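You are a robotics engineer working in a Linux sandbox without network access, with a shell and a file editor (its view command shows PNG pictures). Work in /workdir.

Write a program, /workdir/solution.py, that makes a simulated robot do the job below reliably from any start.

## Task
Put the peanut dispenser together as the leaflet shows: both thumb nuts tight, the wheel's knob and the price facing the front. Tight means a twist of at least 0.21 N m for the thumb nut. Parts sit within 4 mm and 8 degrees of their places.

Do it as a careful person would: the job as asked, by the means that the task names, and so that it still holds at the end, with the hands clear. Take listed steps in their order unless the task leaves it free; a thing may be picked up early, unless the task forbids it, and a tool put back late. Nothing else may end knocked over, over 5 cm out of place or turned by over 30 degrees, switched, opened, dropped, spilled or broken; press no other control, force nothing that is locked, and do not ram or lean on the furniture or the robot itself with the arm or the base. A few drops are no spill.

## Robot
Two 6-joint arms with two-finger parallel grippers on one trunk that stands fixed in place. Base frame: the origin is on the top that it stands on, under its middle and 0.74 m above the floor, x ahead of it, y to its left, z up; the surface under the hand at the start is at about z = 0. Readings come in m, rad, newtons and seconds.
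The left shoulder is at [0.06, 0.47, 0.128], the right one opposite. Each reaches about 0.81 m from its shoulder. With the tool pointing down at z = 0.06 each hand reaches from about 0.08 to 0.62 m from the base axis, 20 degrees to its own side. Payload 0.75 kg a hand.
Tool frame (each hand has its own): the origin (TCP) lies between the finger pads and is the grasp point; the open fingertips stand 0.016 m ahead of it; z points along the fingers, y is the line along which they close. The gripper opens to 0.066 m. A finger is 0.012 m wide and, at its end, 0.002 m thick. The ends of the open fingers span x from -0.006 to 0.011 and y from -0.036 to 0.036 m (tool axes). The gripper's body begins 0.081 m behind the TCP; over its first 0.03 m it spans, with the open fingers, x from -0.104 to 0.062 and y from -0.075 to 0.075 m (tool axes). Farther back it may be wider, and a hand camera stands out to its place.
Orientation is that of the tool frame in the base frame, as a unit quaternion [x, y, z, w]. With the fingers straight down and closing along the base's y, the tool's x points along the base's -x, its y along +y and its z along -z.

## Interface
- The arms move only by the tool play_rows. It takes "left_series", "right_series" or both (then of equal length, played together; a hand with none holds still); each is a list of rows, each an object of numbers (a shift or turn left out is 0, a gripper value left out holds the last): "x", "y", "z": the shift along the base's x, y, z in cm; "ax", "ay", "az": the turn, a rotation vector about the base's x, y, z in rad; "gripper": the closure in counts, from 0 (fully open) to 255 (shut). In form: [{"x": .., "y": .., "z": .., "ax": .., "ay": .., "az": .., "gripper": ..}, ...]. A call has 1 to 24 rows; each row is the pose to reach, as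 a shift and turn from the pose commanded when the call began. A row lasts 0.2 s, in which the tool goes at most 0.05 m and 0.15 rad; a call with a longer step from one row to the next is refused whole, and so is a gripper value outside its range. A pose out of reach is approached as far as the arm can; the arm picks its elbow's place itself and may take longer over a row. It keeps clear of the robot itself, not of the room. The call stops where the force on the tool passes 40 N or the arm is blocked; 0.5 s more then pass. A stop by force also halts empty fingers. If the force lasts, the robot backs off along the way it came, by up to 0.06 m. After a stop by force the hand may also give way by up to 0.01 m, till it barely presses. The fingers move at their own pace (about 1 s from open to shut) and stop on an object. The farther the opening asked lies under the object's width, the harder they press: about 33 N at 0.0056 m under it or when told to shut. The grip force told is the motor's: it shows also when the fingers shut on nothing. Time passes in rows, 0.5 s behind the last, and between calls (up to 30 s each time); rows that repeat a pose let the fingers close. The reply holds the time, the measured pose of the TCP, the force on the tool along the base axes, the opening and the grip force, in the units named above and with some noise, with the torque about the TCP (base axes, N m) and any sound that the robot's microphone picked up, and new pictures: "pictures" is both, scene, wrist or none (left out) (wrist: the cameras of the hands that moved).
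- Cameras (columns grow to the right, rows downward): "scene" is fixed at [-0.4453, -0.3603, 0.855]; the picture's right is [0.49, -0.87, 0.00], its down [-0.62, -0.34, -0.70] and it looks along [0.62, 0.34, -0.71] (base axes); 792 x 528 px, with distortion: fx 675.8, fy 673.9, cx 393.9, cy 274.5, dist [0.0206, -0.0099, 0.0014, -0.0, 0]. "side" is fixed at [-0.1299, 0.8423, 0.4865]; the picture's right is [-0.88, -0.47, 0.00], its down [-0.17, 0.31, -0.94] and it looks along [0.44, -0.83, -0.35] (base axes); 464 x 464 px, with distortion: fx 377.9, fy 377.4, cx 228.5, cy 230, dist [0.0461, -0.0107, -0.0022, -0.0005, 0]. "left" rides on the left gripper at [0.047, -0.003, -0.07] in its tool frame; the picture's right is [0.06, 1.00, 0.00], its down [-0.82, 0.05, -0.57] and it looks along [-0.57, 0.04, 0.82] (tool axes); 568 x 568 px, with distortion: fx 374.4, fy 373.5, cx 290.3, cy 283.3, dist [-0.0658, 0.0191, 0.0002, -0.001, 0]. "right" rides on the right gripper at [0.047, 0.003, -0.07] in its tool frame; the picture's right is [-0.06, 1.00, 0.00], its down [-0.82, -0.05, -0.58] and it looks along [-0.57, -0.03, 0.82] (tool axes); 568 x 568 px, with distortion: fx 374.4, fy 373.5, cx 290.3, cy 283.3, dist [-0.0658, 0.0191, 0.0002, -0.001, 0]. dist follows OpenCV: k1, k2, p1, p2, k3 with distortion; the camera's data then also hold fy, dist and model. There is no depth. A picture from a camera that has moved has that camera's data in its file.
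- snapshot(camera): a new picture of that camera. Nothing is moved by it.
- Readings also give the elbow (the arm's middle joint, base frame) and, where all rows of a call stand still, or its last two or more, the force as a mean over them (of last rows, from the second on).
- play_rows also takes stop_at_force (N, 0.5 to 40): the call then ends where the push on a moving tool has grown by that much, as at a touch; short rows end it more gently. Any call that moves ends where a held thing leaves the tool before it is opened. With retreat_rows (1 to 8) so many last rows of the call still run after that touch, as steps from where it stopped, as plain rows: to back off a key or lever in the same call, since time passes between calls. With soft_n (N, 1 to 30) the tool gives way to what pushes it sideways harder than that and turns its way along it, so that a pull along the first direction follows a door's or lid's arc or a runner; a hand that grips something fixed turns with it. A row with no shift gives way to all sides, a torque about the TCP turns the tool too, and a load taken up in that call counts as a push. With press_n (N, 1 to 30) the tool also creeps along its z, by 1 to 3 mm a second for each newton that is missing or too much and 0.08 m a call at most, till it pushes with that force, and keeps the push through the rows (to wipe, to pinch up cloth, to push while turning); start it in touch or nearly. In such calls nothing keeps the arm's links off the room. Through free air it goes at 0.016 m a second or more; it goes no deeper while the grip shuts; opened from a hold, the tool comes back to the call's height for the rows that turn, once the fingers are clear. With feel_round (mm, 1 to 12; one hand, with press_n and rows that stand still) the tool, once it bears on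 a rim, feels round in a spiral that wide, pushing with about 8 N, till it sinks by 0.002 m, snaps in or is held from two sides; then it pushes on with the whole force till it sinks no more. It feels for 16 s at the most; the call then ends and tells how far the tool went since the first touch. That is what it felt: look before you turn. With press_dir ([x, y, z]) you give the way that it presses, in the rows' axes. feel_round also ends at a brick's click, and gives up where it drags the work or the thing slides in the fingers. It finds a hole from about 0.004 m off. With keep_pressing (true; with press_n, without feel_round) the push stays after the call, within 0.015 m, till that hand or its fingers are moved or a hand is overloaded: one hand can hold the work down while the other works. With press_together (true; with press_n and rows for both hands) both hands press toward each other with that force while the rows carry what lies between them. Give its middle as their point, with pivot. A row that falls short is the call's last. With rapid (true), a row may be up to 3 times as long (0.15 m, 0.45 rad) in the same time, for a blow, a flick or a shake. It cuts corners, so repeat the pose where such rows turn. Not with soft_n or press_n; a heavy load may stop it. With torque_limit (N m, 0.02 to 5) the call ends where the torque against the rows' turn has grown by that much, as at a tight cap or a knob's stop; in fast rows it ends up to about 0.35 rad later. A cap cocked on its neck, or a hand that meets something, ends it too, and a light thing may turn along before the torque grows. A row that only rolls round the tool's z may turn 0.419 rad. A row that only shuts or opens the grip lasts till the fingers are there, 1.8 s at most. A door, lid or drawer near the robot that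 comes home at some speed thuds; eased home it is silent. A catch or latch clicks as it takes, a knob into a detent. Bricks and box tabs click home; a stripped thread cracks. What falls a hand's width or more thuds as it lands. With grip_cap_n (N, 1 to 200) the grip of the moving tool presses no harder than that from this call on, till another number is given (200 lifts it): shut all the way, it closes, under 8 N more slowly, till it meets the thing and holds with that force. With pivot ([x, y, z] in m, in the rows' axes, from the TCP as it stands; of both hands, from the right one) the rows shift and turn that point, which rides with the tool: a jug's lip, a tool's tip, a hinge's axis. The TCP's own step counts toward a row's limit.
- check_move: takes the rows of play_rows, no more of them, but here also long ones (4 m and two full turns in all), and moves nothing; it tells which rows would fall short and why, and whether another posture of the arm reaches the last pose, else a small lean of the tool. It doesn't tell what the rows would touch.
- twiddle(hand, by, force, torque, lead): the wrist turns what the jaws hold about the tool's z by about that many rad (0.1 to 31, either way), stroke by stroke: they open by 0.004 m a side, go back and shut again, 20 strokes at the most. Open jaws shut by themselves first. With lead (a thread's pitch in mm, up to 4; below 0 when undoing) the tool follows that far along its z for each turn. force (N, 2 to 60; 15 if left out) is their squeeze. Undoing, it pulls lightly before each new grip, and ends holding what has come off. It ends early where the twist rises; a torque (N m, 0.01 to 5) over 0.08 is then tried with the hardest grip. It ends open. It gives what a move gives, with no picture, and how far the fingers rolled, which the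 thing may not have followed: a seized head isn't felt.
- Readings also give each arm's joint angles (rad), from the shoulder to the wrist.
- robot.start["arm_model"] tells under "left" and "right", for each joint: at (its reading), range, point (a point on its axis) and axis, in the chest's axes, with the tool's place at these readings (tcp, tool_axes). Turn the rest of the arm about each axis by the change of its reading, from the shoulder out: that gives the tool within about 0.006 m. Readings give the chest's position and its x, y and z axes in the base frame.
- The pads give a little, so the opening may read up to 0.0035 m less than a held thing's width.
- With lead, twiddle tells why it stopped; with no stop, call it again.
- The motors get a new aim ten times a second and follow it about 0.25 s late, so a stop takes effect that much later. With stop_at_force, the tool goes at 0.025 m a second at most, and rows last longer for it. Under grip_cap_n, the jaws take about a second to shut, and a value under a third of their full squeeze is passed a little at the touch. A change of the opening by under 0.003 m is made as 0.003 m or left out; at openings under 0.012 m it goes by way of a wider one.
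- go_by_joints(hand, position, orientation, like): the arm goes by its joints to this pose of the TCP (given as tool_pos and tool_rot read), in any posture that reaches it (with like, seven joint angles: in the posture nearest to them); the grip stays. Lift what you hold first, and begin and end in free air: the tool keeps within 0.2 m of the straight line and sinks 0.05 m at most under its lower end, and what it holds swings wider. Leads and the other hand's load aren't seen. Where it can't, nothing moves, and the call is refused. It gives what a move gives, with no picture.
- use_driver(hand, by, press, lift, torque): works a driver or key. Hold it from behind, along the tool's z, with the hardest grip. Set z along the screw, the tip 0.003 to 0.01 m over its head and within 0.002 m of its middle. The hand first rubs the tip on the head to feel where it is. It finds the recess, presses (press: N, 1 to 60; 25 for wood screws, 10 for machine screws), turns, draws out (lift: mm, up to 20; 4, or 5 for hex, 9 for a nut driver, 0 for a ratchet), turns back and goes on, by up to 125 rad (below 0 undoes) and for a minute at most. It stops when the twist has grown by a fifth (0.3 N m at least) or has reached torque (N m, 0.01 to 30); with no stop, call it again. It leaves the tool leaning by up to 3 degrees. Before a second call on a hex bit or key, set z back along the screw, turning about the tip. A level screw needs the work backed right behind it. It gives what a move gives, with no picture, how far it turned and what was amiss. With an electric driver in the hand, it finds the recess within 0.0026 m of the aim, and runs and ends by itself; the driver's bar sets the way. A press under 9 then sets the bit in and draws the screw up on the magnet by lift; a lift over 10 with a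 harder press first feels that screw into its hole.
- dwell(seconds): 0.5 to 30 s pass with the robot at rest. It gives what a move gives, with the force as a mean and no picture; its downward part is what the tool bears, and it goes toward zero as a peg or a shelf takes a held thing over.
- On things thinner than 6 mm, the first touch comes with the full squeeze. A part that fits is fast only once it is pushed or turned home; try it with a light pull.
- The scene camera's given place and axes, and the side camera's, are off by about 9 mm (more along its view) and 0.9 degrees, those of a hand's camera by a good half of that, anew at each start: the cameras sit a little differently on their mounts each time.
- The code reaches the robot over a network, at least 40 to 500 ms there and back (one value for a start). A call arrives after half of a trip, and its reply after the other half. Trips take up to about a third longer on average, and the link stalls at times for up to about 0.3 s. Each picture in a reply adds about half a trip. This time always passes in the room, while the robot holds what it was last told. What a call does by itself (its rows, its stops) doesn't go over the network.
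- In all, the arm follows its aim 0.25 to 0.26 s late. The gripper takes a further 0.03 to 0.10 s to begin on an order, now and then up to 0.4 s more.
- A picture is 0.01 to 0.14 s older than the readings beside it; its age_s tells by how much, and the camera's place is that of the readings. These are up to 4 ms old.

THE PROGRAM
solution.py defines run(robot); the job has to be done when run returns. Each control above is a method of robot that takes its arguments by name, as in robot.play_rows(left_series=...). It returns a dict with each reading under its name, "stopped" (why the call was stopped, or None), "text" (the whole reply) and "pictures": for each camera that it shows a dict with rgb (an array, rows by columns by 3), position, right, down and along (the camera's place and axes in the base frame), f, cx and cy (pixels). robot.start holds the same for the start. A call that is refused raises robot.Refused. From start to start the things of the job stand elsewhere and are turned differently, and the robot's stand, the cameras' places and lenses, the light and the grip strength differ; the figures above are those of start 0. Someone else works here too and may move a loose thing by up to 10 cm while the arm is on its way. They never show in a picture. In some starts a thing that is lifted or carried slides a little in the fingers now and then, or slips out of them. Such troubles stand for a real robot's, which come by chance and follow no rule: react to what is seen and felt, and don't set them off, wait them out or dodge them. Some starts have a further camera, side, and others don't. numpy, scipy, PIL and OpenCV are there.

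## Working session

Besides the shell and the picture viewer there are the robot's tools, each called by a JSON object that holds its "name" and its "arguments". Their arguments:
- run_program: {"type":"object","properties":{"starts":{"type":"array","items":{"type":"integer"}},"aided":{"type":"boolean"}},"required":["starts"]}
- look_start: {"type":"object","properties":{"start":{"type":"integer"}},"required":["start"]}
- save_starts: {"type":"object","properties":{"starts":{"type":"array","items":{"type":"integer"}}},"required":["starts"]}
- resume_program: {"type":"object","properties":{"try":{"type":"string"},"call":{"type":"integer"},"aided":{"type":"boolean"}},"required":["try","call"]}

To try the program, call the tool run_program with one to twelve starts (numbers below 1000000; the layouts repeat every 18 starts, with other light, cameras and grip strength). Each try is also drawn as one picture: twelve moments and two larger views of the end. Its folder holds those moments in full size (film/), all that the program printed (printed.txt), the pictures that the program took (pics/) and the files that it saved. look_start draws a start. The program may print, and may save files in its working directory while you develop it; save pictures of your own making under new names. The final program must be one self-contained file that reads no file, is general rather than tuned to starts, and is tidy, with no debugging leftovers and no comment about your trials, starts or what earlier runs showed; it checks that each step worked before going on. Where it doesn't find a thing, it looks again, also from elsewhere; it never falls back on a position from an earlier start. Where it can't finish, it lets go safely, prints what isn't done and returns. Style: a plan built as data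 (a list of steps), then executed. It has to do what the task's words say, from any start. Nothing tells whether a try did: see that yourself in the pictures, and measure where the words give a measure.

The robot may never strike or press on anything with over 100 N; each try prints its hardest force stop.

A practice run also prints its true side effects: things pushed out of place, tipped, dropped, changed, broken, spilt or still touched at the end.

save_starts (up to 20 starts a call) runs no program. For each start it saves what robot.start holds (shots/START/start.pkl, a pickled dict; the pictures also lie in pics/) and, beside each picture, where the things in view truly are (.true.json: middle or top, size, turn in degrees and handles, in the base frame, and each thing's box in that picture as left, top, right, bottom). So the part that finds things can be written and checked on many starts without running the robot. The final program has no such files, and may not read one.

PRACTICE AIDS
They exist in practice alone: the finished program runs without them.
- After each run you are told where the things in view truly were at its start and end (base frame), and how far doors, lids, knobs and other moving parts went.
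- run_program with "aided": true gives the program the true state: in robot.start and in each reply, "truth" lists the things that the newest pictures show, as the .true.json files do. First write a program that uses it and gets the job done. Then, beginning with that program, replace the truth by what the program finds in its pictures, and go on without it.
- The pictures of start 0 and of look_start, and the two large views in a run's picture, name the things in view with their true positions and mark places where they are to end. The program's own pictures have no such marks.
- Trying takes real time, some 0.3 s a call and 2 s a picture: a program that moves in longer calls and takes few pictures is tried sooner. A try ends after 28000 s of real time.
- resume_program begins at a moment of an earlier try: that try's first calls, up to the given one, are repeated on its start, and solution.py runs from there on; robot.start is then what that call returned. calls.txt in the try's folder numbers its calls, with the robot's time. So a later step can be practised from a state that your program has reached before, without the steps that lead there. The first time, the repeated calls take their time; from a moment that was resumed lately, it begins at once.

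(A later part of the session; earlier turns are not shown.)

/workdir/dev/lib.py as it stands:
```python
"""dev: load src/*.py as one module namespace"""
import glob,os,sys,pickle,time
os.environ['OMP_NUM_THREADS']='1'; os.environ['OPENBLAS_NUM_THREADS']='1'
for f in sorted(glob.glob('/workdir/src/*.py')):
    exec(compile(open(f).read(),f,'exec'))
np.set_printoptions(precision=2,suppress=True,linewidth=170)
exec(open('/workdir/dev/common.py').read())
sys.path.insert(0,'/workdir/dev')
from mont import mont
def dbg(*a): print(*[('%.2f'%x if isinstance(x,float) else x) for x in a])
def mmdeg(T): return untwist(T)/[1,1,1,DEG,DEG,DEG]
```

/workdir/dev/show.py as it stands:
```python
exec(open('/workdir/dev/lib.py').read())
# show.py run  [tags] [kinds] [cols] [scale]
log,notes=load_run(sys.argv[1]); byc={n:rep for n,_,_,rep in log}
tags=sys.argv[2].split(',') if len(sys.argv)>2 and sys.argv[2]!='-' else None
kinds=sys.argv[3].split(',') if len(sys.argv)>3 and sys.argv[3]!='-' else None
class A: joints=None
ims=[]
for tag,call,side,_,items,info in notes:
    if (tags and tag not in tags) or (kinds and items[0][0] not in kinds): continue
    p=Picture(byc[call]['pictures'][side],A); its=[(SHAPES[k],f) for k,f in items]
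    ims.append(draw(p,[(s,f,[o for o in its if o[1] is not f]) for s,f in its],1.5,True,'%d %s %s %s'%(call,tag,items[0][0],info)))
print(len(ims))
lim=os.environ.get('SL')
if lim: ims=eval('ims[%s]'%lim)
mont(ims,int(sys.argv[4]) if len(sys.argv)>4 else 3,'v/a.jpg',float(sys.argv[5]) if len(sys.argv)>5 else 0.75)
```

View /workdir/v/a.jpg

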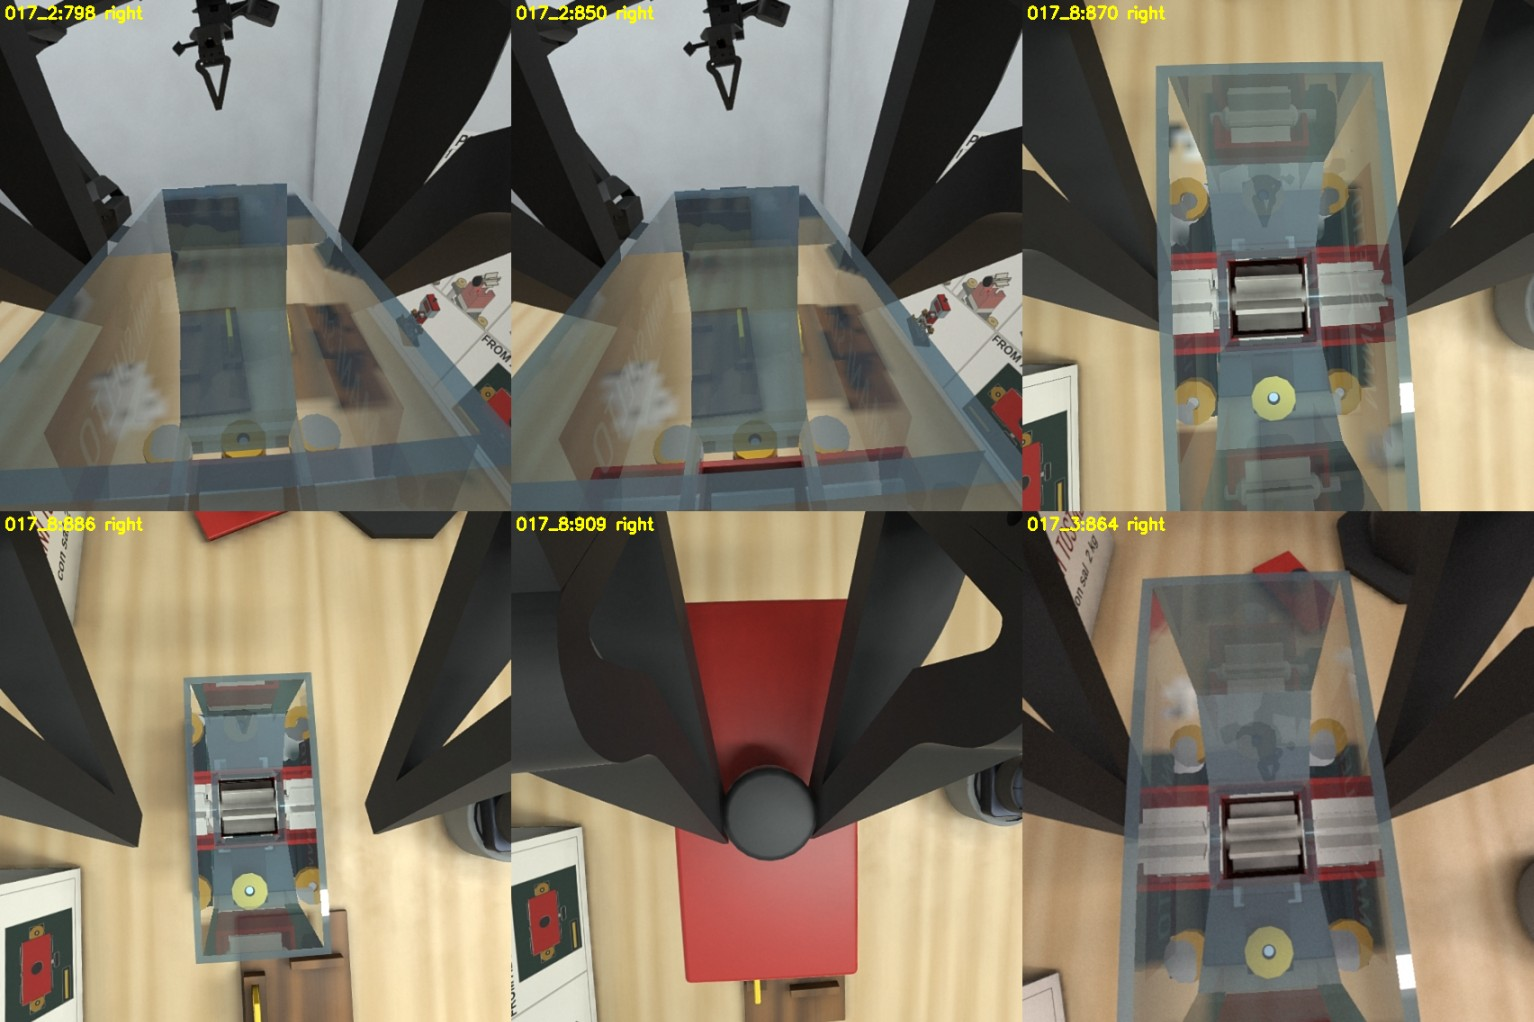

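```bash
cd /workdir && awk '/CHECKPOINT 8/{f=1} f' runs/017_start3/dbg.txt | sed -n 18,100p | cut -c1-200
```

```text
[842 1376s]       lower 1.35 [-0.84 -0.72] [0.   5.49 0.   0.   0.   0.  ] [-3.8, -0.9, 1.7]
[843 1377s]       lower -0.88 [-0.69  0.49] [0.   6.99 0.   0.   0.   0.  ] [-4.2, -0.7, 0.6]
[844 1378s] gripped 55.10 33.30 [-0.38  0.   -0.95]
[851 1396s]    in hand 0.71 477 [-0.47 -0.02  2.03  0.03  1.43  0.4 ]
[851 1396s]    track 0.60 434 [-0.53  2.45  1.56 -0.92 -0.13 -0.22]
[851 1396s]    host 0.00 0 [-0.  0.  0. -0. -0. -0.]
[851 1396s] aim hopper [ 2.69 -1.34 21.5  -0.84  1.45 -0.06]
[851 1396s]       poise [9.15 0.   2.18 0.79] 7.50 [ 20.04  10.21   7.72 -30.09 -16.91   0.  ] [ -1.84 -15.76  -9.41   0.79  -1.58   1.65] [ 2.77 10.86  9.2   5.25  1.72  2.7 ]
[852 1398s]       poise [1.74 0.   0.03 1.01] -1.00 [ 3.81 -2.2   0.    0.    0.   16.03] [ -1.21 -16.59  -9.89   3.38  -0.55   1.65] [ 3.2  10.31  8.88  3.52  1.5   2.7 ]
[853 1399s]       poise [ 1.69  0.   -0.73  0.39] -2.61 [ 3.69 -3.67 -0.    0.    0.    0.  ] [  0.68 -16.59  -9.89   3.38  -0.55   5.27] [ 4.45 10.31  8.88  3.52  1.5   5.11]
[854 1401s]       poise [-0.85  0.   -2.29  0.06] -2.21 [-1.86  1.48 -8.1   0.    0.    0.  ] [ -0.39 -19.72  -9.89   3.38  -0.55   5.27] [ 3.74 12.39  8.88  3.52  1.5   5.11]
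[855 1402s]       poise [ 1.94  0.    3.19 -0.03] 1.95 [ 4.26 -4.44 11.29  0.    0.   -0.  ] [  2.02 -20.83  -5.5    3.38  -0.55   5.27] [ 2.13 11.65  5.95  3.52  1.5   5.11]
[856 1403s]       poise [-0.69 -0.    1.32 -0.23] -3.04 [ -0.   -10.37   4.66   0.     0.    -0.  ] [  0.2  -20.83  -7.57   3.38  -0.55   5.27] [ 1.2  11.65  4.58  3.52  1.5   5.11]
[857 1404s]       poise [-0.87  0.   -0.74 -0.12] 0.84 [-1.9   3.98 -0.    0.    0.   -0.  ] [  0.2  -19.1   -8.17   3.38  -0.55   5.27] [ 1.2  10.49  4.18  3.52  1.5   5.11]
[858 1405s]       poise [-0.85  0.   -1.42 -0.1 ] 0.52 [-1.85  5.18 -5.01  0.    0.   -0.  ] [ -0.71 -19.1   -8.17   3.38  -0.55   5.27] [ 1.81 10.49  4.18  3.52  1.5   5.11]
[860 1408s]       lower 1.24 [-1.12 -0.36] [ 0.    8.77 -0.    0.    0.   -0.  ] [-3.6, -5.0, -3.0]
[861 1409s]       lower 0.71 [-0.27 -0.51] [ 1.6   0.    3.55  0.    0.   -0.  ] [0.7, 1.0, 2.5]
[862 1410s]       lower 0.61 [-0.08 -0.41] [-0.    0.    2.41  0.    0.   -0.  ] [-2.5, -2.9, -1.7]
[863 1411s]       lower 0.10 [-0.17 -0.22] [-0.    3.    1.74  0.    0.   -0.  ] [-0.4, -1.3, -0.3]
[864 1411s]    in hand 0.68 477 [ 0.02 -0.01  0.03  0.09 -0.06  0.02]
[864 1411s]    track 0.59 423 [-0.54  0.39 -0.21  0.19  0.24  0.23]
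[864 1411s]    host 0.00 0 [-0.  0.  0.  0. -0.  0.]
[864 1411s] aim hopper [ 0.23  0.53 13.3   0.5   0.08 -0.34]
[864 1411s]       poise [ 0.66  0.    0.56 -0.3 ] 2.30 [ 1.45  3.62  1.98  0.    0.   -0.  ] [ -1.74 -19.1   -5.74   3.38  -0.55   5.27] [ 2.49 10.49  2.56  3.52  1.5   5.11]
[865 1414s]       poise [ 1.12  0.   -0.49 -0.22] 1.00 [ 2.47  3.67 -1.73  0.    0.   -0.  ] [ -1.36 -18.86  -3.66   3.38  -0.55   5.27] [ 2.75 10.65  3.94  3.52  1.5   5.11]
[866 1415s]       poise [ 1.04  0.    0.31 -0.21] 0.39 [ 2.29  0.07  0.    0.    0.   -0.  ] [  0.91 -18.86  -4.14   3.38  -0.55   5.27] [ 4.26 10.65  4.26  3.52  1.5   5.11]
[867 1417s]       poise [ 0.93  0.    0.5  -0.23] 0.49 [ 2.06 -0.22  1.78  0.    0.   -0.  ] [  2.11 -18.86  -4.14   3.38  -0.55   5.27] [ 5.06 10.65  4.26  3.52  1.5   5.11]
[868 1418s]       poise [-1.28  0.    0.47 -0.25] -2.17 [-2.82 -6.1   1.67  0.    0.   -0.  ] [ -0.63 -18.86  -6.92   3.38  -0.55   5.27] [ 3.24 10.65  2.4   3.52  1.5   5.11]
[869 1419s]       poise [ 0.84  0.   -1.53 -0.23] -1.97 [ 1.86 -0.09 -5.41  0.    0.   -0.  ] [ -0.71 -21.6   -5.96   3.38  -0.55   5.27] [ 3.29 12.47  3.04  3.52  1.5   5.11]
[870 1420s]       poise [-0.4   0.   -0.36 -0.43] 1.10 [-0.89  3.52 -0.    0.    0.   -6.77] [  0.63 -21.6   -7.12   3.38  -0.55   5.27] [ 4.19 12.47  3.81  3.52  1.5   5.11]
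[871 1421s]       poise [ 0.92  0.    0.05 -0.23] 1.47 [ 2.03  3.21  0.    0.    0.   -0.  ] [  2.74 -21.6   -7.12   3.38  -0.55   4.05] [ 2.78 12.47  3.81  3.52  1.5   5.92]
[872 1422s]       poise [0.48 0.   0.33 0.04] 2.00 [1.07 3.62 0.   0.   0.   0.  ] [  2.52 -21.6   -7.12   3.38  -0.55   4.05] [ 2.64 12.47  3.81  3.52  1.5   5.92]
[873 1424s]       poise [-0.37  0.    1.23  0.21] -0.37 [-0.   -4.17  4.33  0.    0.    0.  ] [  1.41 -22.77  -7.12   3.38  -0.55   4.05] [ 1.9  11.69  3.81  3.52  1.5   5.92]
[874 1425s]       poise [-1.31  0.    1.15  0.02] -0.89 [-2.87 -5.11  4.04  0.    0.    0.  ] [  1.41 -22.77  -5.11   3.38  -0.55   4.05] [ 1.9  11.69  5.14  3.52  1.5   5.92]
[875 1426s]       poise [ 0.16  0.    0.68 -0.06] -2.06 [ 0.   -6.41  2.39  0.    0.   -0.  ] [  0.1  -22.77  -3.42   3.38  -0.55   4.05] [ 2.77 11.69  6.27  3.52  1.5   5.92]
[876 1427s]       poise [-0.    0.   -1.14 -0.1 ] -0.38 [-0.    2.38 -4.03  0.    0.   -0.  ] [  0.1  -22.78  -3.67   3.38  -0.55   4.05] [ 2.77 11.69  6.11  3.52  1.5   5.92]
[877 1428s]       poise [ 0.12  0.    0.25 -0.01] 1.51 [ 0.    2.72  0.    0.    0.   -0.  ] [  0.1  -22.78  -6.37   3.38  -0.55   4.05] [ 2.77 11.69  7.91  3.52  1.5   5.92]
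[878 1430s]       lower 6.61 [-0.47 -0.21] [0.   7.73 0.   0.   0.   0.  ] [-4.9, -5.6, -4.0]
[879 1431s]       lower 5.01 [-1.3  -0.18] [0.   7.72 0.   0.   0.   0.  ] [-4.4, -5.8, -6.0]
[880 1432s]       lower 4.82 [-1.4  -0.48] [0.   7.72 0.   0.   0.   0.  ] [-2.5, -2.9, -0.4]
[881 1433s]       lower 2.88 [-1.36 -1.9 ] [ 0.   10.71  0.    0.    0.    0.  ] [-5.8, -7.0, -2.8]
[881 1433s] ATTEMPT hopper [0. 0.] [-1.89  1.37  7.38] 2.88 q2 1.33
[882 1433s]    in hand 0.69 477 [-0.06  0.01 -0.03 -0.02  0.1  -0.02]
[882 1433s]    track 0.60 484 [ 0.2   0.75 -1.24  0.02 -0.52  0.06]
[882 1433s]    host 0.90 66 [-0.06  0.29  0.    0.    0.    0.06]
[882 1433s] aim hopper [-1.24  1.21  8.62 -0.37 -0.26 -0.06]
[882 1433s]       poise [ 0.29 -0.    1.75 -0.02] -2.38 [  0.   -10.     6.18   0.     0.    -0.  ] [  0.1  -22.78  -6.37   3.38  -0.55   4.05] [ 2.77 11.69  7.91  3.52  1.5   5.92]
[883 1436s]       poise [ 1.1  -0.    2.9  -0.12] -0.69 [  2.41  -7.44  10.22   0.   -17.08  -0.  ] [  0.1  -20.82  -9.64   3.38  -0.55   4.05] [ 2.77 10.39  5.73  3.52  1.5   5.92]
[884 1437s]       poise [ 1.25  0.    0.96 -0.11] 0.22 [ 2.72 -2.1   3.38  0.    0.   -0.  ] [ -0.62 -20.79  -9.23   3.38   2.57   4.05] [ 2.29 10.37  6.    3.52  1.5   5.92]
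[885 1438s]       poise [ 0.81  0.   -0.33 -0.16] 0.21 [ 1.77  1.46 -0.    0.    0.   -0.  ] [  0.51 -20.79  -9.17   3.38   2.57   4.05] [ 3.05 10.37  6.04  3.52  1.5   5.92]
[886 1440s]       poise [-0.78  0.   -0.54 -0.37] 0.21 [-1.71  2.01 -1.92  0.    0.   -0.  ] [  0.12 -20.79  -9.17   3.38   2.57   4.05] [ 2.79 10.37  6.04  3.52  1.5   5.92]
[887 1441s]       poise [ 0.74  0.    0.71 -0.08] 3.27 [ 1.61  5.35  2.52  0.    0.   -0.  ] [  3.09 -20.79  -6.07   3.38   2.57   4.05] [ 1.2  10.37  3.97  3.52  1.5   5.92]
[888 1442s]       poise [ 0.18  0.    1.18 -0.16] 1.99 [ 0.    1.21  4.15  0.    0.   -0.  ] [  2.08 -19.74  -3.95   3.38   2.57   4.05] [ 1.2  11.07  5.39  3.52  1.5   5.92]
[889 1443s]       poise [ 0.32  0.    0.71 -0.11] 0.28 [ 0.   -1.29  2.5   0.    0.   -0.  ] [  2.08 -19.74  -4.43   3.38   2.57   4.05] [ 1.2  11.07  5.07  3.52  1.5   5.92]
[890 1444s]       poise [ 0.33  0.   -0.04 -0.37] -2.11 [ 0.  -4.5 -0.   0.   0.  -0. ] [  2.08 -19.74  -8.01   3.38   2.57   4.05] [ 1.2  11.07  2.68  3.52  1.5   5.92]
[891 1446s]       poise [-0.04  0.   -1.73 -0.02] -2.13 [-0.   0.1 -6.1  0.   0.  -0. ] [  2.08 -21.65  -8.01   3.38   2.57   4.05] [ 1.2  12.34  2.68  3.52  1.5   5.92]
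[892 1447s]       poise [-0.04  0.   -1.35 -0.03] -1.93 [-0.   -0.49 -4.77  0.    0.   -0.  ] [  2.08 -21.74 -10.2    3.38   2.57   4.05] [ 1.2  12.28  4.14  3.52  1.5   5.92]
[893 1448s]       poise [-0.06  0.    1.57 -0.  ] 1.09 [-0.   -1.89  5.54  0.    0.   -0.  ] [  2.08 -21.74  -6.4    3.38   2.57   4.05] [ 1.2  12.28  1.61  3.52  1.5   5.92]
[894 1449s]       poise [ 0.44  0.    1.02 -0.01] -0.60 [ 0.97 -4.1   3.59  0.    0.   -0.  ] [  2.08 -21.74  -5.64   3.38   2.57   4.05] [ 1.2  12.28  2.12  3.52  1.5   5.92]
[895 1451s]       poise [-0.18  0.    0.29 -0.1 ] -1.08 [-0.   -3.15  0.    0.    0.   -0.  ] [  0.47 -21.74  -4.6    3.38   2.57   4.05] [ 1.2  12.28  2.81  3.52  1.5   5.92]
[896 1452s]       lower 4.10 [ 0.75 -0.87] [0.   7.72 0.   0.   0.   0.  ] [-4.4, -6.7, -0.1]
[897 1453s]       lower 3.99 [ 0.84 -1.31] [0.   7.71 0.   0.   0.   0.  ] [-3.9, -6.2, -0.4]
[898 1454s]       lower 3.89 [ 0.84 -1.52] [ 0.   10.71  0.    0.    0.    0.  ] [-0.5, -1.2, 4.9]
[898 1454s] ATTEMPT hopper [0. 0.] [-1.52 -0.84  8.39] 3.89 q2 1.35
[899 1454s]    in hand 0.71 477 [ 0.03 -0.    0.01 -0.03 -0.01 -0.02]
[899 1454s]    track 0.61 494 [-0.33  0.04 -1.44  0.73 -0.45  0.06]
[899 1454s]    host 0.88 68 [-0.02  0.01 -0.   -0.    0.   -0.03]
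[899 1454s] aim hopper [-1.53 -0.45  9.81 -0.38 -0.56 -0.22]
[899 1454s]       poise [-0.92 -0.    8.36 -0.65] -1.19 [ -2.   -22.74  29.28   0.   -23.64 -10.29] [  0.47 -21.74  -4.6    3.38   2.57   4.05] [ 1.2  12.28  2.81  3.52  1.5   5.92]
[900 1457s]       poise [-0.02  0.   -0.99 -0.03] 1.55 [-0.    6.23 -3.47  0.    0.   -0.  ] [  1.22 -22.32  -0.27   3.38  -3.63   3.06] [ 1.2  12.67  5.7   3.52  5.63  6.58]
[901 1458s]       poise [1.87 0.   1.39 0.2 ] -0.54 [ 4.1  -4.93  4.88  0.    0.    0.  ] [  1.22 -23.39   0.15   3.38  -3.63   3.06] [ 1.2  11.96  5.41  3.52  5.63  6.58]
[902 1459s]       poise [ 0.4  -0.    1.72  0.13] -1.29 [ 0.   -7.54  6.04  0.    0.    0.  ] [  4.22 -23.39   0.63   3.38  -3.63   3.06] [ 3.2  11.96  5.73  3.52  5.63  6.58]
[903 1461s]       poise [-0.13  0.   -1.4   0.17] -0.77 [-0.    2.18 -4.89  0.    0.    0.  ] [  4.22 -23.87   0.37   3.38  -3.63   3.06] [ 3.2  12.28  5.56  3.52  5.63  6.58]
[904 1462s]       poise [-0.92  0.   -0.2   0.25] 2.41 [-2.01  5.92 -0.    0.    0.    0.  ] [  4.22 -23.87   0.2    3.38  -3.63   3.06] [ 3.2  12.28  5.68  3.52  5.63  6.58]
[905 1463s]       poise [-0.45  0.    0.46  0.33] 0.50 [-0.98 -0.13  1.6   0.    0.    0.  ] [  3.09 -23.18   0.2    3.38  -3.63   3.06] [ 3.96 12.74  5.68  3.52  5.63  6.58]
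[906 1464s]       poise [-0.83  0.   -0.28  0.16] -1.26 [-1.81 -2.   -0.    0.    0.    0.  ] [  3.79 -23.18  -2.02   3.38  -3.63   3.06] [ 3.49 12.74  4.2   3.52  5.63  6.58]
[907 1465s]       poise [-0.83  0.   -0.28  0.16] -1.26 [-1.81 -2.   -0.    0.    0.    0.  ] [  2.7  -23.18  -2.02   3.38  -3.63   3.06] [ 4.22 12.74  4.2   3.52  5.63  6.58]
[908 1467s]       poise [-0.66  0.   -0.33  0.09] -1.25 [-1.44 -1.86 -0.    0.    0.    0.  ] [  1.72 -23.18  -2.02   3.38  -3.63   3.06] [ 4.87 12.74  4.2   3.52  5.63  6.58]
[909 1468s]       poise [-0.52  0.   -0.37  0.11] -1.26 [-1.15 -1.73 -0.    0.    0.    0.  ] [  1.07 -23.18  -2.02   3.38  -3.63   3.06] [ 5.3  12.74  4.2   3.52  5.63  6.58]
[910 1469s]       poise [-0.4   0.   -0.3  -0.06] -1.25 [-0.88 -1.94 -0.    0.    0.   -0.  ] [  0.35 -23.18  -2.02   3.38  -3.63   3.06] [ 5.78 12.74  4.2   3.52  5.63  6.58]
[911 1470s]       poise [-0.35  0.   -0.39 -0.05] -1.25 [-0.   -1.69 -0.    0.    0.   -0.  ] [ -0.28 -23.18  -2.02   3.38  -3.63   3.06] [ 6.2  12.74  4.2   3.52  5.63  6.58]
[912 1471s]       lower 5.08 [0.26 0.29] [0.   7.73 0.   0.   0.   0.  ] [-2.9, -2.2, 1.7]
[913 1472s]       lower 4.88 [0.07 0.29] [ 0.   10.73  0.    0.    0.    0.  ] [-4.7, -6.6, 3.0]
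```

```bash
cd /workdir && rm -f v/a.jpg && python dev/show.py runs/017_start3 - wheel 4 0.5; grep -E "in hand|placed|aim wheel|take wheel" runs/017_start3/dbg.txt | awk -F'[][ ]' '$2>721 && $2<830' | cut -c1-140
```

```text
14
[724 1218s] take wheel 0.76 [ 1.02  0.77 -1.46 -0.28  0.09  0.18]
[733 1228s] take wheel 0.76 [ 0.28 -0.1   0.51  0.08 -0.14 -0.06]
[748 1253s]    in hand 0.65 324 [-0.33  0.05 -0.91  0.16 -0.26  1.47]
[748 1253s] aim wheel [ 3.69 -0.33 56.11 -0.07 -0.73 -1.62]
[750 1256s]    in hand 0.64 324 [ 0.02 -0.    0.01 -0.05 -0.05 -0.01]
[750 1256s] aim wheel [ 0.29 -0.62 39.59  0.12  0.17 -0.7 ]
[755 1262s]    in hand 0.62 323 [ 0.08  0.01 -0.22 -0.03  0.2   0.02]
[755 1262s] aim wheel [ 0.85 -0.02 22.91 -0.36 -0.72 -0.51]
[765 1274s]    in hand 0.60 324 [ 0.23  0.04 -0.22 -0.04  0.    0.08]
[765 1274s] aim wheel [-0.43 -0.17  0.14 -0.58  0.02 -0.35]
[772 1284s] placed wheel 0.69 0.84 4.12 [-2.98 -1.07  0.8  -0.79 10.18 -0.24]
[779 1293s] take wheel 0.66 [ 0.28  1.38 -1.47  0.6  -0.51  0.25]
[782 1297s] take wheel 0.66 [-0.07  0.16  0.44  0.   -0.14 -0.18]
[795 1313s]    in hand 0.65 324 [-0.22 -0.19  0.    1.88 -0.09 -1.26]
[795 1313s] aim wheel [ 1.83  0.28 52.98 -0.44 -2.81  0.27]
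[797 1316s]    in hand 0.66 324 [-0.04 -0.04  0.01  0.13  0.06 -0.04]
[797 1316s] aim wheel [-0.43  0.44 40.54  0.45  0.19 -0.18]
[804 1325s]    in hand 0.64 324 [ 0.11  0.02 -0.25 -0.03  0.18  0.01]
[804 1325s] aim wheel [-1.71  1.48 21.98 -0.06 -0.51 -0.22]
[820 1344s]    in hand 0.58 323 [ 0.41  0.03 -0.37  0.01 -0.    0.04]
[820 1344s] aim wheel [ 0.44 -0.37  0.05 -0.25 -0.59 -0.45]
[827 1354s] placed wheel 0.70 0.47 2.30 [ 2.44  0.13 -0.63 -0.08 -9.53 -0.24]
```

View /workdir/v/a.jpg

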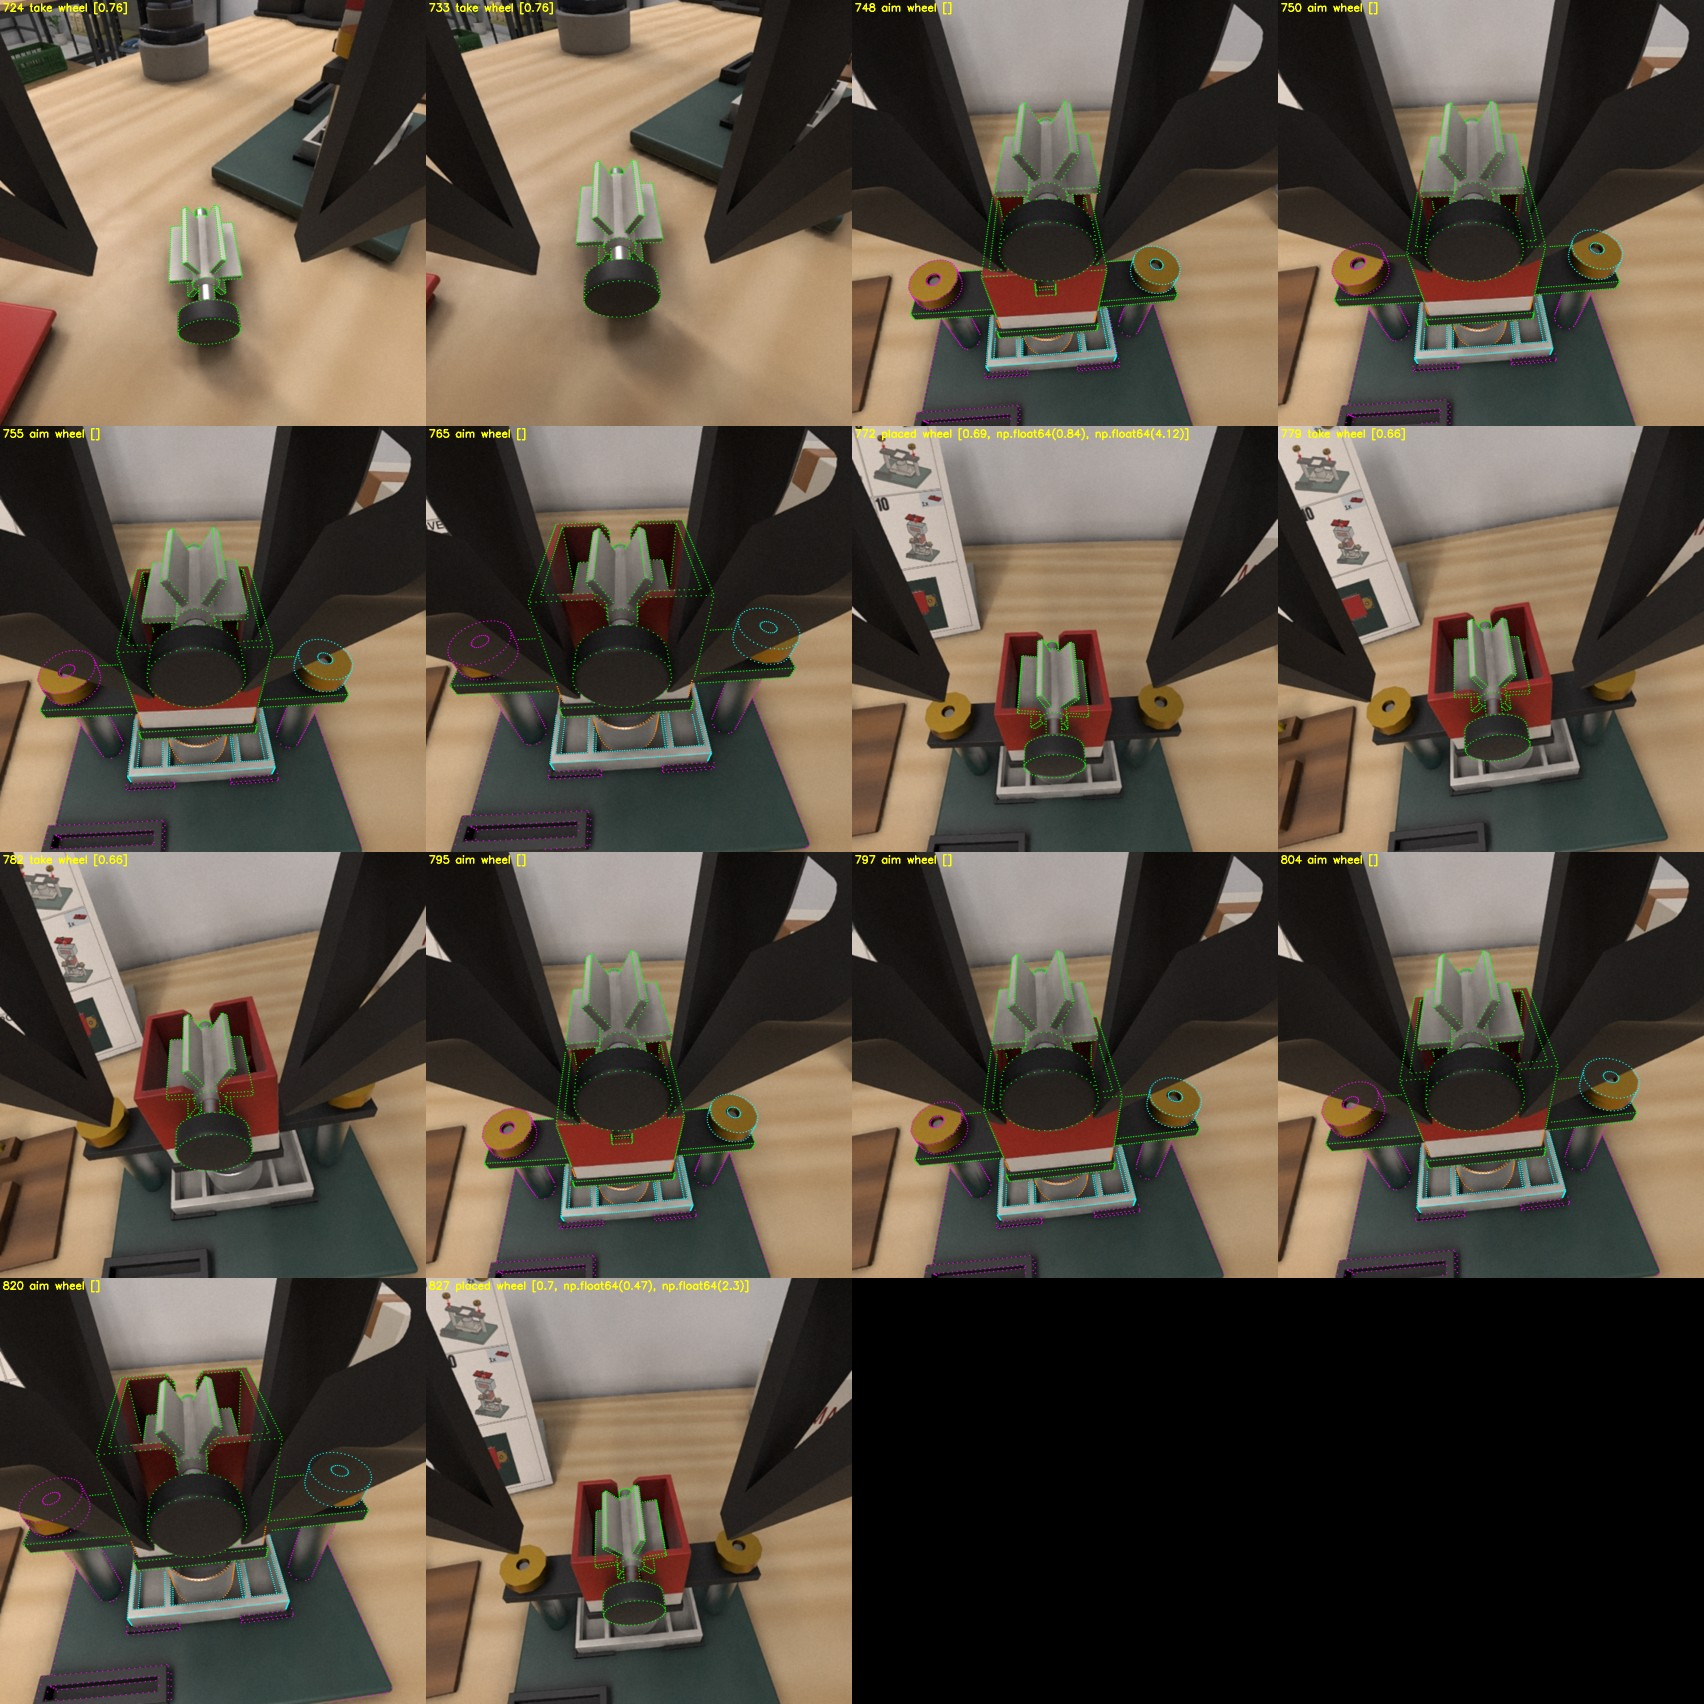

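```bash
cd /workdir && rm -f v/a.jpg && SL='0:12' python dev/show.py runs/017_start3 - plate 4 0.5; grep -E "in hand|placed|aim plate|take plate|track|ATTEMPT" runs/017_start3/dbg.txt | awk -F'[][ ]' '$2>1094 && $2<1245' | cut -c1-140; grep -E "FETCH|ATTEMPT|placed|TROUBLE" runs/017_start1/dbg.txt | grep plate | cut -c1-120
```

```text
51
[1097 1712s] take plate 0.98 [-0.57 -2.02  0.47  0.04 -0.01  0.11]
[1101 1717s] take plate 0.95 [ 0.15 -0.14 -0.02  0.01  0.01  0.03]
[1126 1749s]    in hand 0.95 60 [-0.01  0.01 -0.38  0.07  4.87 -0.14]
[1126 1749s]    track 0.62 893 [-0.92 -3.29 -0.36 -0.14 -0.21 -0.34]
[1126 1749s] aim plate [-7.53  0.77 28.04 -0.41 -3.6   0.57]
[1131 1756s]    in hand 0.92 60 [ 0.09 -0.01 -0.27  0.01  1.78 -0.03]
[1131 1756s]    track 0.52 890 [-0.09  0.    0.31  0.16  0.11 -0.1 ]
[1131 1756s] aim plate [ 0.65 -0.29 15.02 -0.02 -1.89 -0.13]
[1136 1764s] ATTEMPT plate [0. 0.] [ 1.77 -0.3   7.68] 0.18 q2 1.65
[1140 1768s]    in hand 0.88 60 [ 0.04 -0.   -0.1   0.    0.53 -0.02]
[1140 1768s]    track 0.61 735 [ 0.06  0.01 -0.36 -0.17 -0.15  0.  ]
[1140 1768s] aim plate [ 2.54 -0.13  7.41 -0.19 -0.07 -0.02]
[1147 1778s]    track 0.62 607 [-0.64 -0.46 -0.73 -0.68  0.42 -0.04]
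[1147 1778s] placed plate 0.95 0.41 3.34 [-0.16 -0.15  3.17  0.7   0.28 -0.04]
[1154 1794s] take plate 0.96 [-0.4   0.46 -0.16 -0.01 -0.    0.06]
[1161 1802s] take plate 0.81 [ 0.94  0.36  3.3  -0.03  0.03  0.15]
[1180 1825s]    in hand 0.93 59 [-2.1   0.03  1.98  0.04  6.58 -0.04]
[1180 1825s]    track 0.58 497 [ 0.51  0.7   0.29 -0.09 -0.05 -0.05]
[1180 1825s] aim plate [ 0.25  0.04 30.25 -0.14 -5.99 -0.09]
[1184 1831s]    in hand 0.89 60 [ 0.13 -0.02 -0.32  0.04  1.5  -0.12]
[1184 1831s]    track 0.61 866 [-0.05 -0.54 -0.79 -0.2  -0.33  0.16]
[1184 1831s] aim plate [ 1.77  0.82 16.65 -0.2  -1.3   0.32]
[1199 1851s] ATTEMPT plate [0. 0.] [ 0.25  0.17 10.2 ] 2.70 q2 1.63
[1200 1851s]    in hand 0.89 60 [ 0.07 -0.02 -0.17  0.06  0.56 -0.15]
[1200 1851s]    track 0.61 758 [-0.32 -0.04  0.13 -0.03 -0.17  0.02]
[1200 1851s] aim plate [ 0.52  0.51 10.25 -0.46 -0.26  0.53]
[1205 1859s] ATTEMPT plate [-0.25 -0.25] [-0.88  0.08 10.04] 2.54 q2 1.64
[1206 1859s]    in hand 0.90 60 [ 0.04 -0.01 -0.08 -0.02  0.    0.05]
[1206 1859s]    track 0.61 747 [-0.05  0.13 -0.08 -0.03 -0.24  0.  ]
[1206 1859s] aim plate [-0.74  0.13 10.21 -0.61  0.02  0.41]
[1209 1865s] ATTEMPT plate [ 0.25 -0.5 ] [ 1.86  0.05 12.9 ] 5.40 q2 1.63
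[1210 1865s]    in hand 0.89 60 [-0.05  0.01  0.06  0.   -0.29  0.01]
[1210 1865s]    track 0.61 783 [ 0.09 -0.02  0.29 -0.07 -0.17  0.02]
[1210 1865s] aim plate [ 1.66 -0.04 12.55 -0.67 -0.03  0.31]
[1217 1876s] ATTEMPT plate [ 0.  -0.5] [ 2.02 -0.26 10.93] 3.43 q2 1.64
[1218 1876s]    in hand 0.88 60 [-0.01  0.01  0.03 -0.01 -0.16  0.02]
[1218 1876s]    track 0.61 771 [-0.22  0.49 -0.08  0.16 -0.18 -0.09]
[1218 1876s] aim plate [ 2.43 -0.05 10.99 -0.59 -0.28  0.35]
[1233 1896s] ATTEMPT plate [ 0.  -0.5] [-1.83  1.25 10.04] 2.54 q2 1.65
[1234 1896s]    in hand 0.92 60 [ 0.03 -0.09 -0.07 -0.15  0.25  0.29]
[1234 1896s]    track 0.60 760 [ 0.41 -0.29 -0.18 -0.54  0.04 -0.09]
[1234 1896s] aim plate [-2.    0.91 10.31 -0.15  0.61  0.04]
[1241 1906s] ATTEMPT plate [ 0.  -0.5] [0.74 0.12 9.69] 2.19 q2 1.65
[1242 1906s]    in hand 0.88 61 [-0.02  0.05 -0.04  0.09 -0.37 -0.19]
[1242 1906s]    track 0.62 763 [-0.1  -0.19 -0.43  0.03  0.39  0.17]
[1242 1906s] aim plate [ 0.32  0.17 10.16  0.57  0.19 -0.19]
[1050 1659s] FETCH plate left tilt 30.00 [0.75] None
[1099 1734s] ATTEMPT plate [0. 0.] [ 1.22 -0.67  8.85] 1.35 q2 1.81
[1114 1753s] placed plate 0.95 0.76 3.50 [ 0.49 -0.16  3.18  0.29  0.61 -0.23]
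[1114 1753s] TROUBLE the plate does not sit right
[1119 1762s] FETCH plate left tilt 40.00 [np.float64(1.41), np.float64(2.56)] None
[1154 1812s] ATTEMPT plate [0. 0.] [ 0.89 -0.38  7.89] 0.39 q2 1.94
[1167 1829s] placed plate 0.96 0.62 4.10 [ 0.61  0.03  4.08 -0.03  0.03 -0.05]
[1167 1829s] TROUBLE the plate does not sit right
[1172 1837s] FETCH plate left tilt 40.00 [np.float64(1.4), np.float64(2.55)] None
[1218 1900s] ATTEMPT plate [0. 0.] [ 0.57 -0.48  7.92] 0.42 q2 1.95
[1231 1918s] placed plate 0.95 0.86 4.50 [ 0.9   0.25  4.42  0.45 -0.12  0.14]
[1231 1918s] TROUBLE the plate does not sit right
[1236 1926s] FETCH plate left tilt 40.00 [np.float64(1.28), np.float64(2.43)] None
[1278 1985s] ATTEMPT plate [0. 0.] [ 1.49  0.67 11.29] 3.79 q2 1.93
[1294 2006s] ATTEMPT plate [0. 0.] [ 2.67  1.23 13.86] 6.36 q2 1.93
[1308 2024s] ATTEMPT plate [0. 0.] [ 0.91 -0.65 10.41] 2.91 q2 1.94
[1319 2038s] ATTEMPT plate [-0.25  0.  ] [1.15 0.45 7.66] 0.16 q2 1.93
[1332 2055s] placed plate 0.96 0.64 4.02 [ 0.62  0.08  4.01 -0.12  0.01 -0.02]
[1332 2055s] TROUBLE the plate does not sit right
[1337 2063s] FETCH plate left tilt 40.00 [np.float64(1.43), np.float64(2.58)] None
[1378 2119s] ATTEMPT plate [0. 0.] [-0.72  0.9  11.49] 3.99 q2 1.97
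[1396 2142s] ATTEMPT plate [ 0.   -0.25] [-1.54 -0.79  8.06] 0.56 q2 1.92
[1408 2157s] placed plate 0.96 0.83 4.31 [ 0.76 -0.02  4.2   0.04  0.2   0.34]
[1408 2157s] TROUBLE the plate does not sit right
[1413 2165s] FETCH plate left tilt 40.00 [np.float64(1.35), np.float64(2.5)] None
[1458 2225s] ATTEMPT plate [0. 0.] [-1.64 -0.13  6.29] -1.21 q2 1.97
[1469 2239s] placed plate 0.95 0.66 3.99 [ 0.69  0.1   3.94  0.02 -0.1   0.06]
[1469 2239s] TROUBLE the plate does not sit right
```

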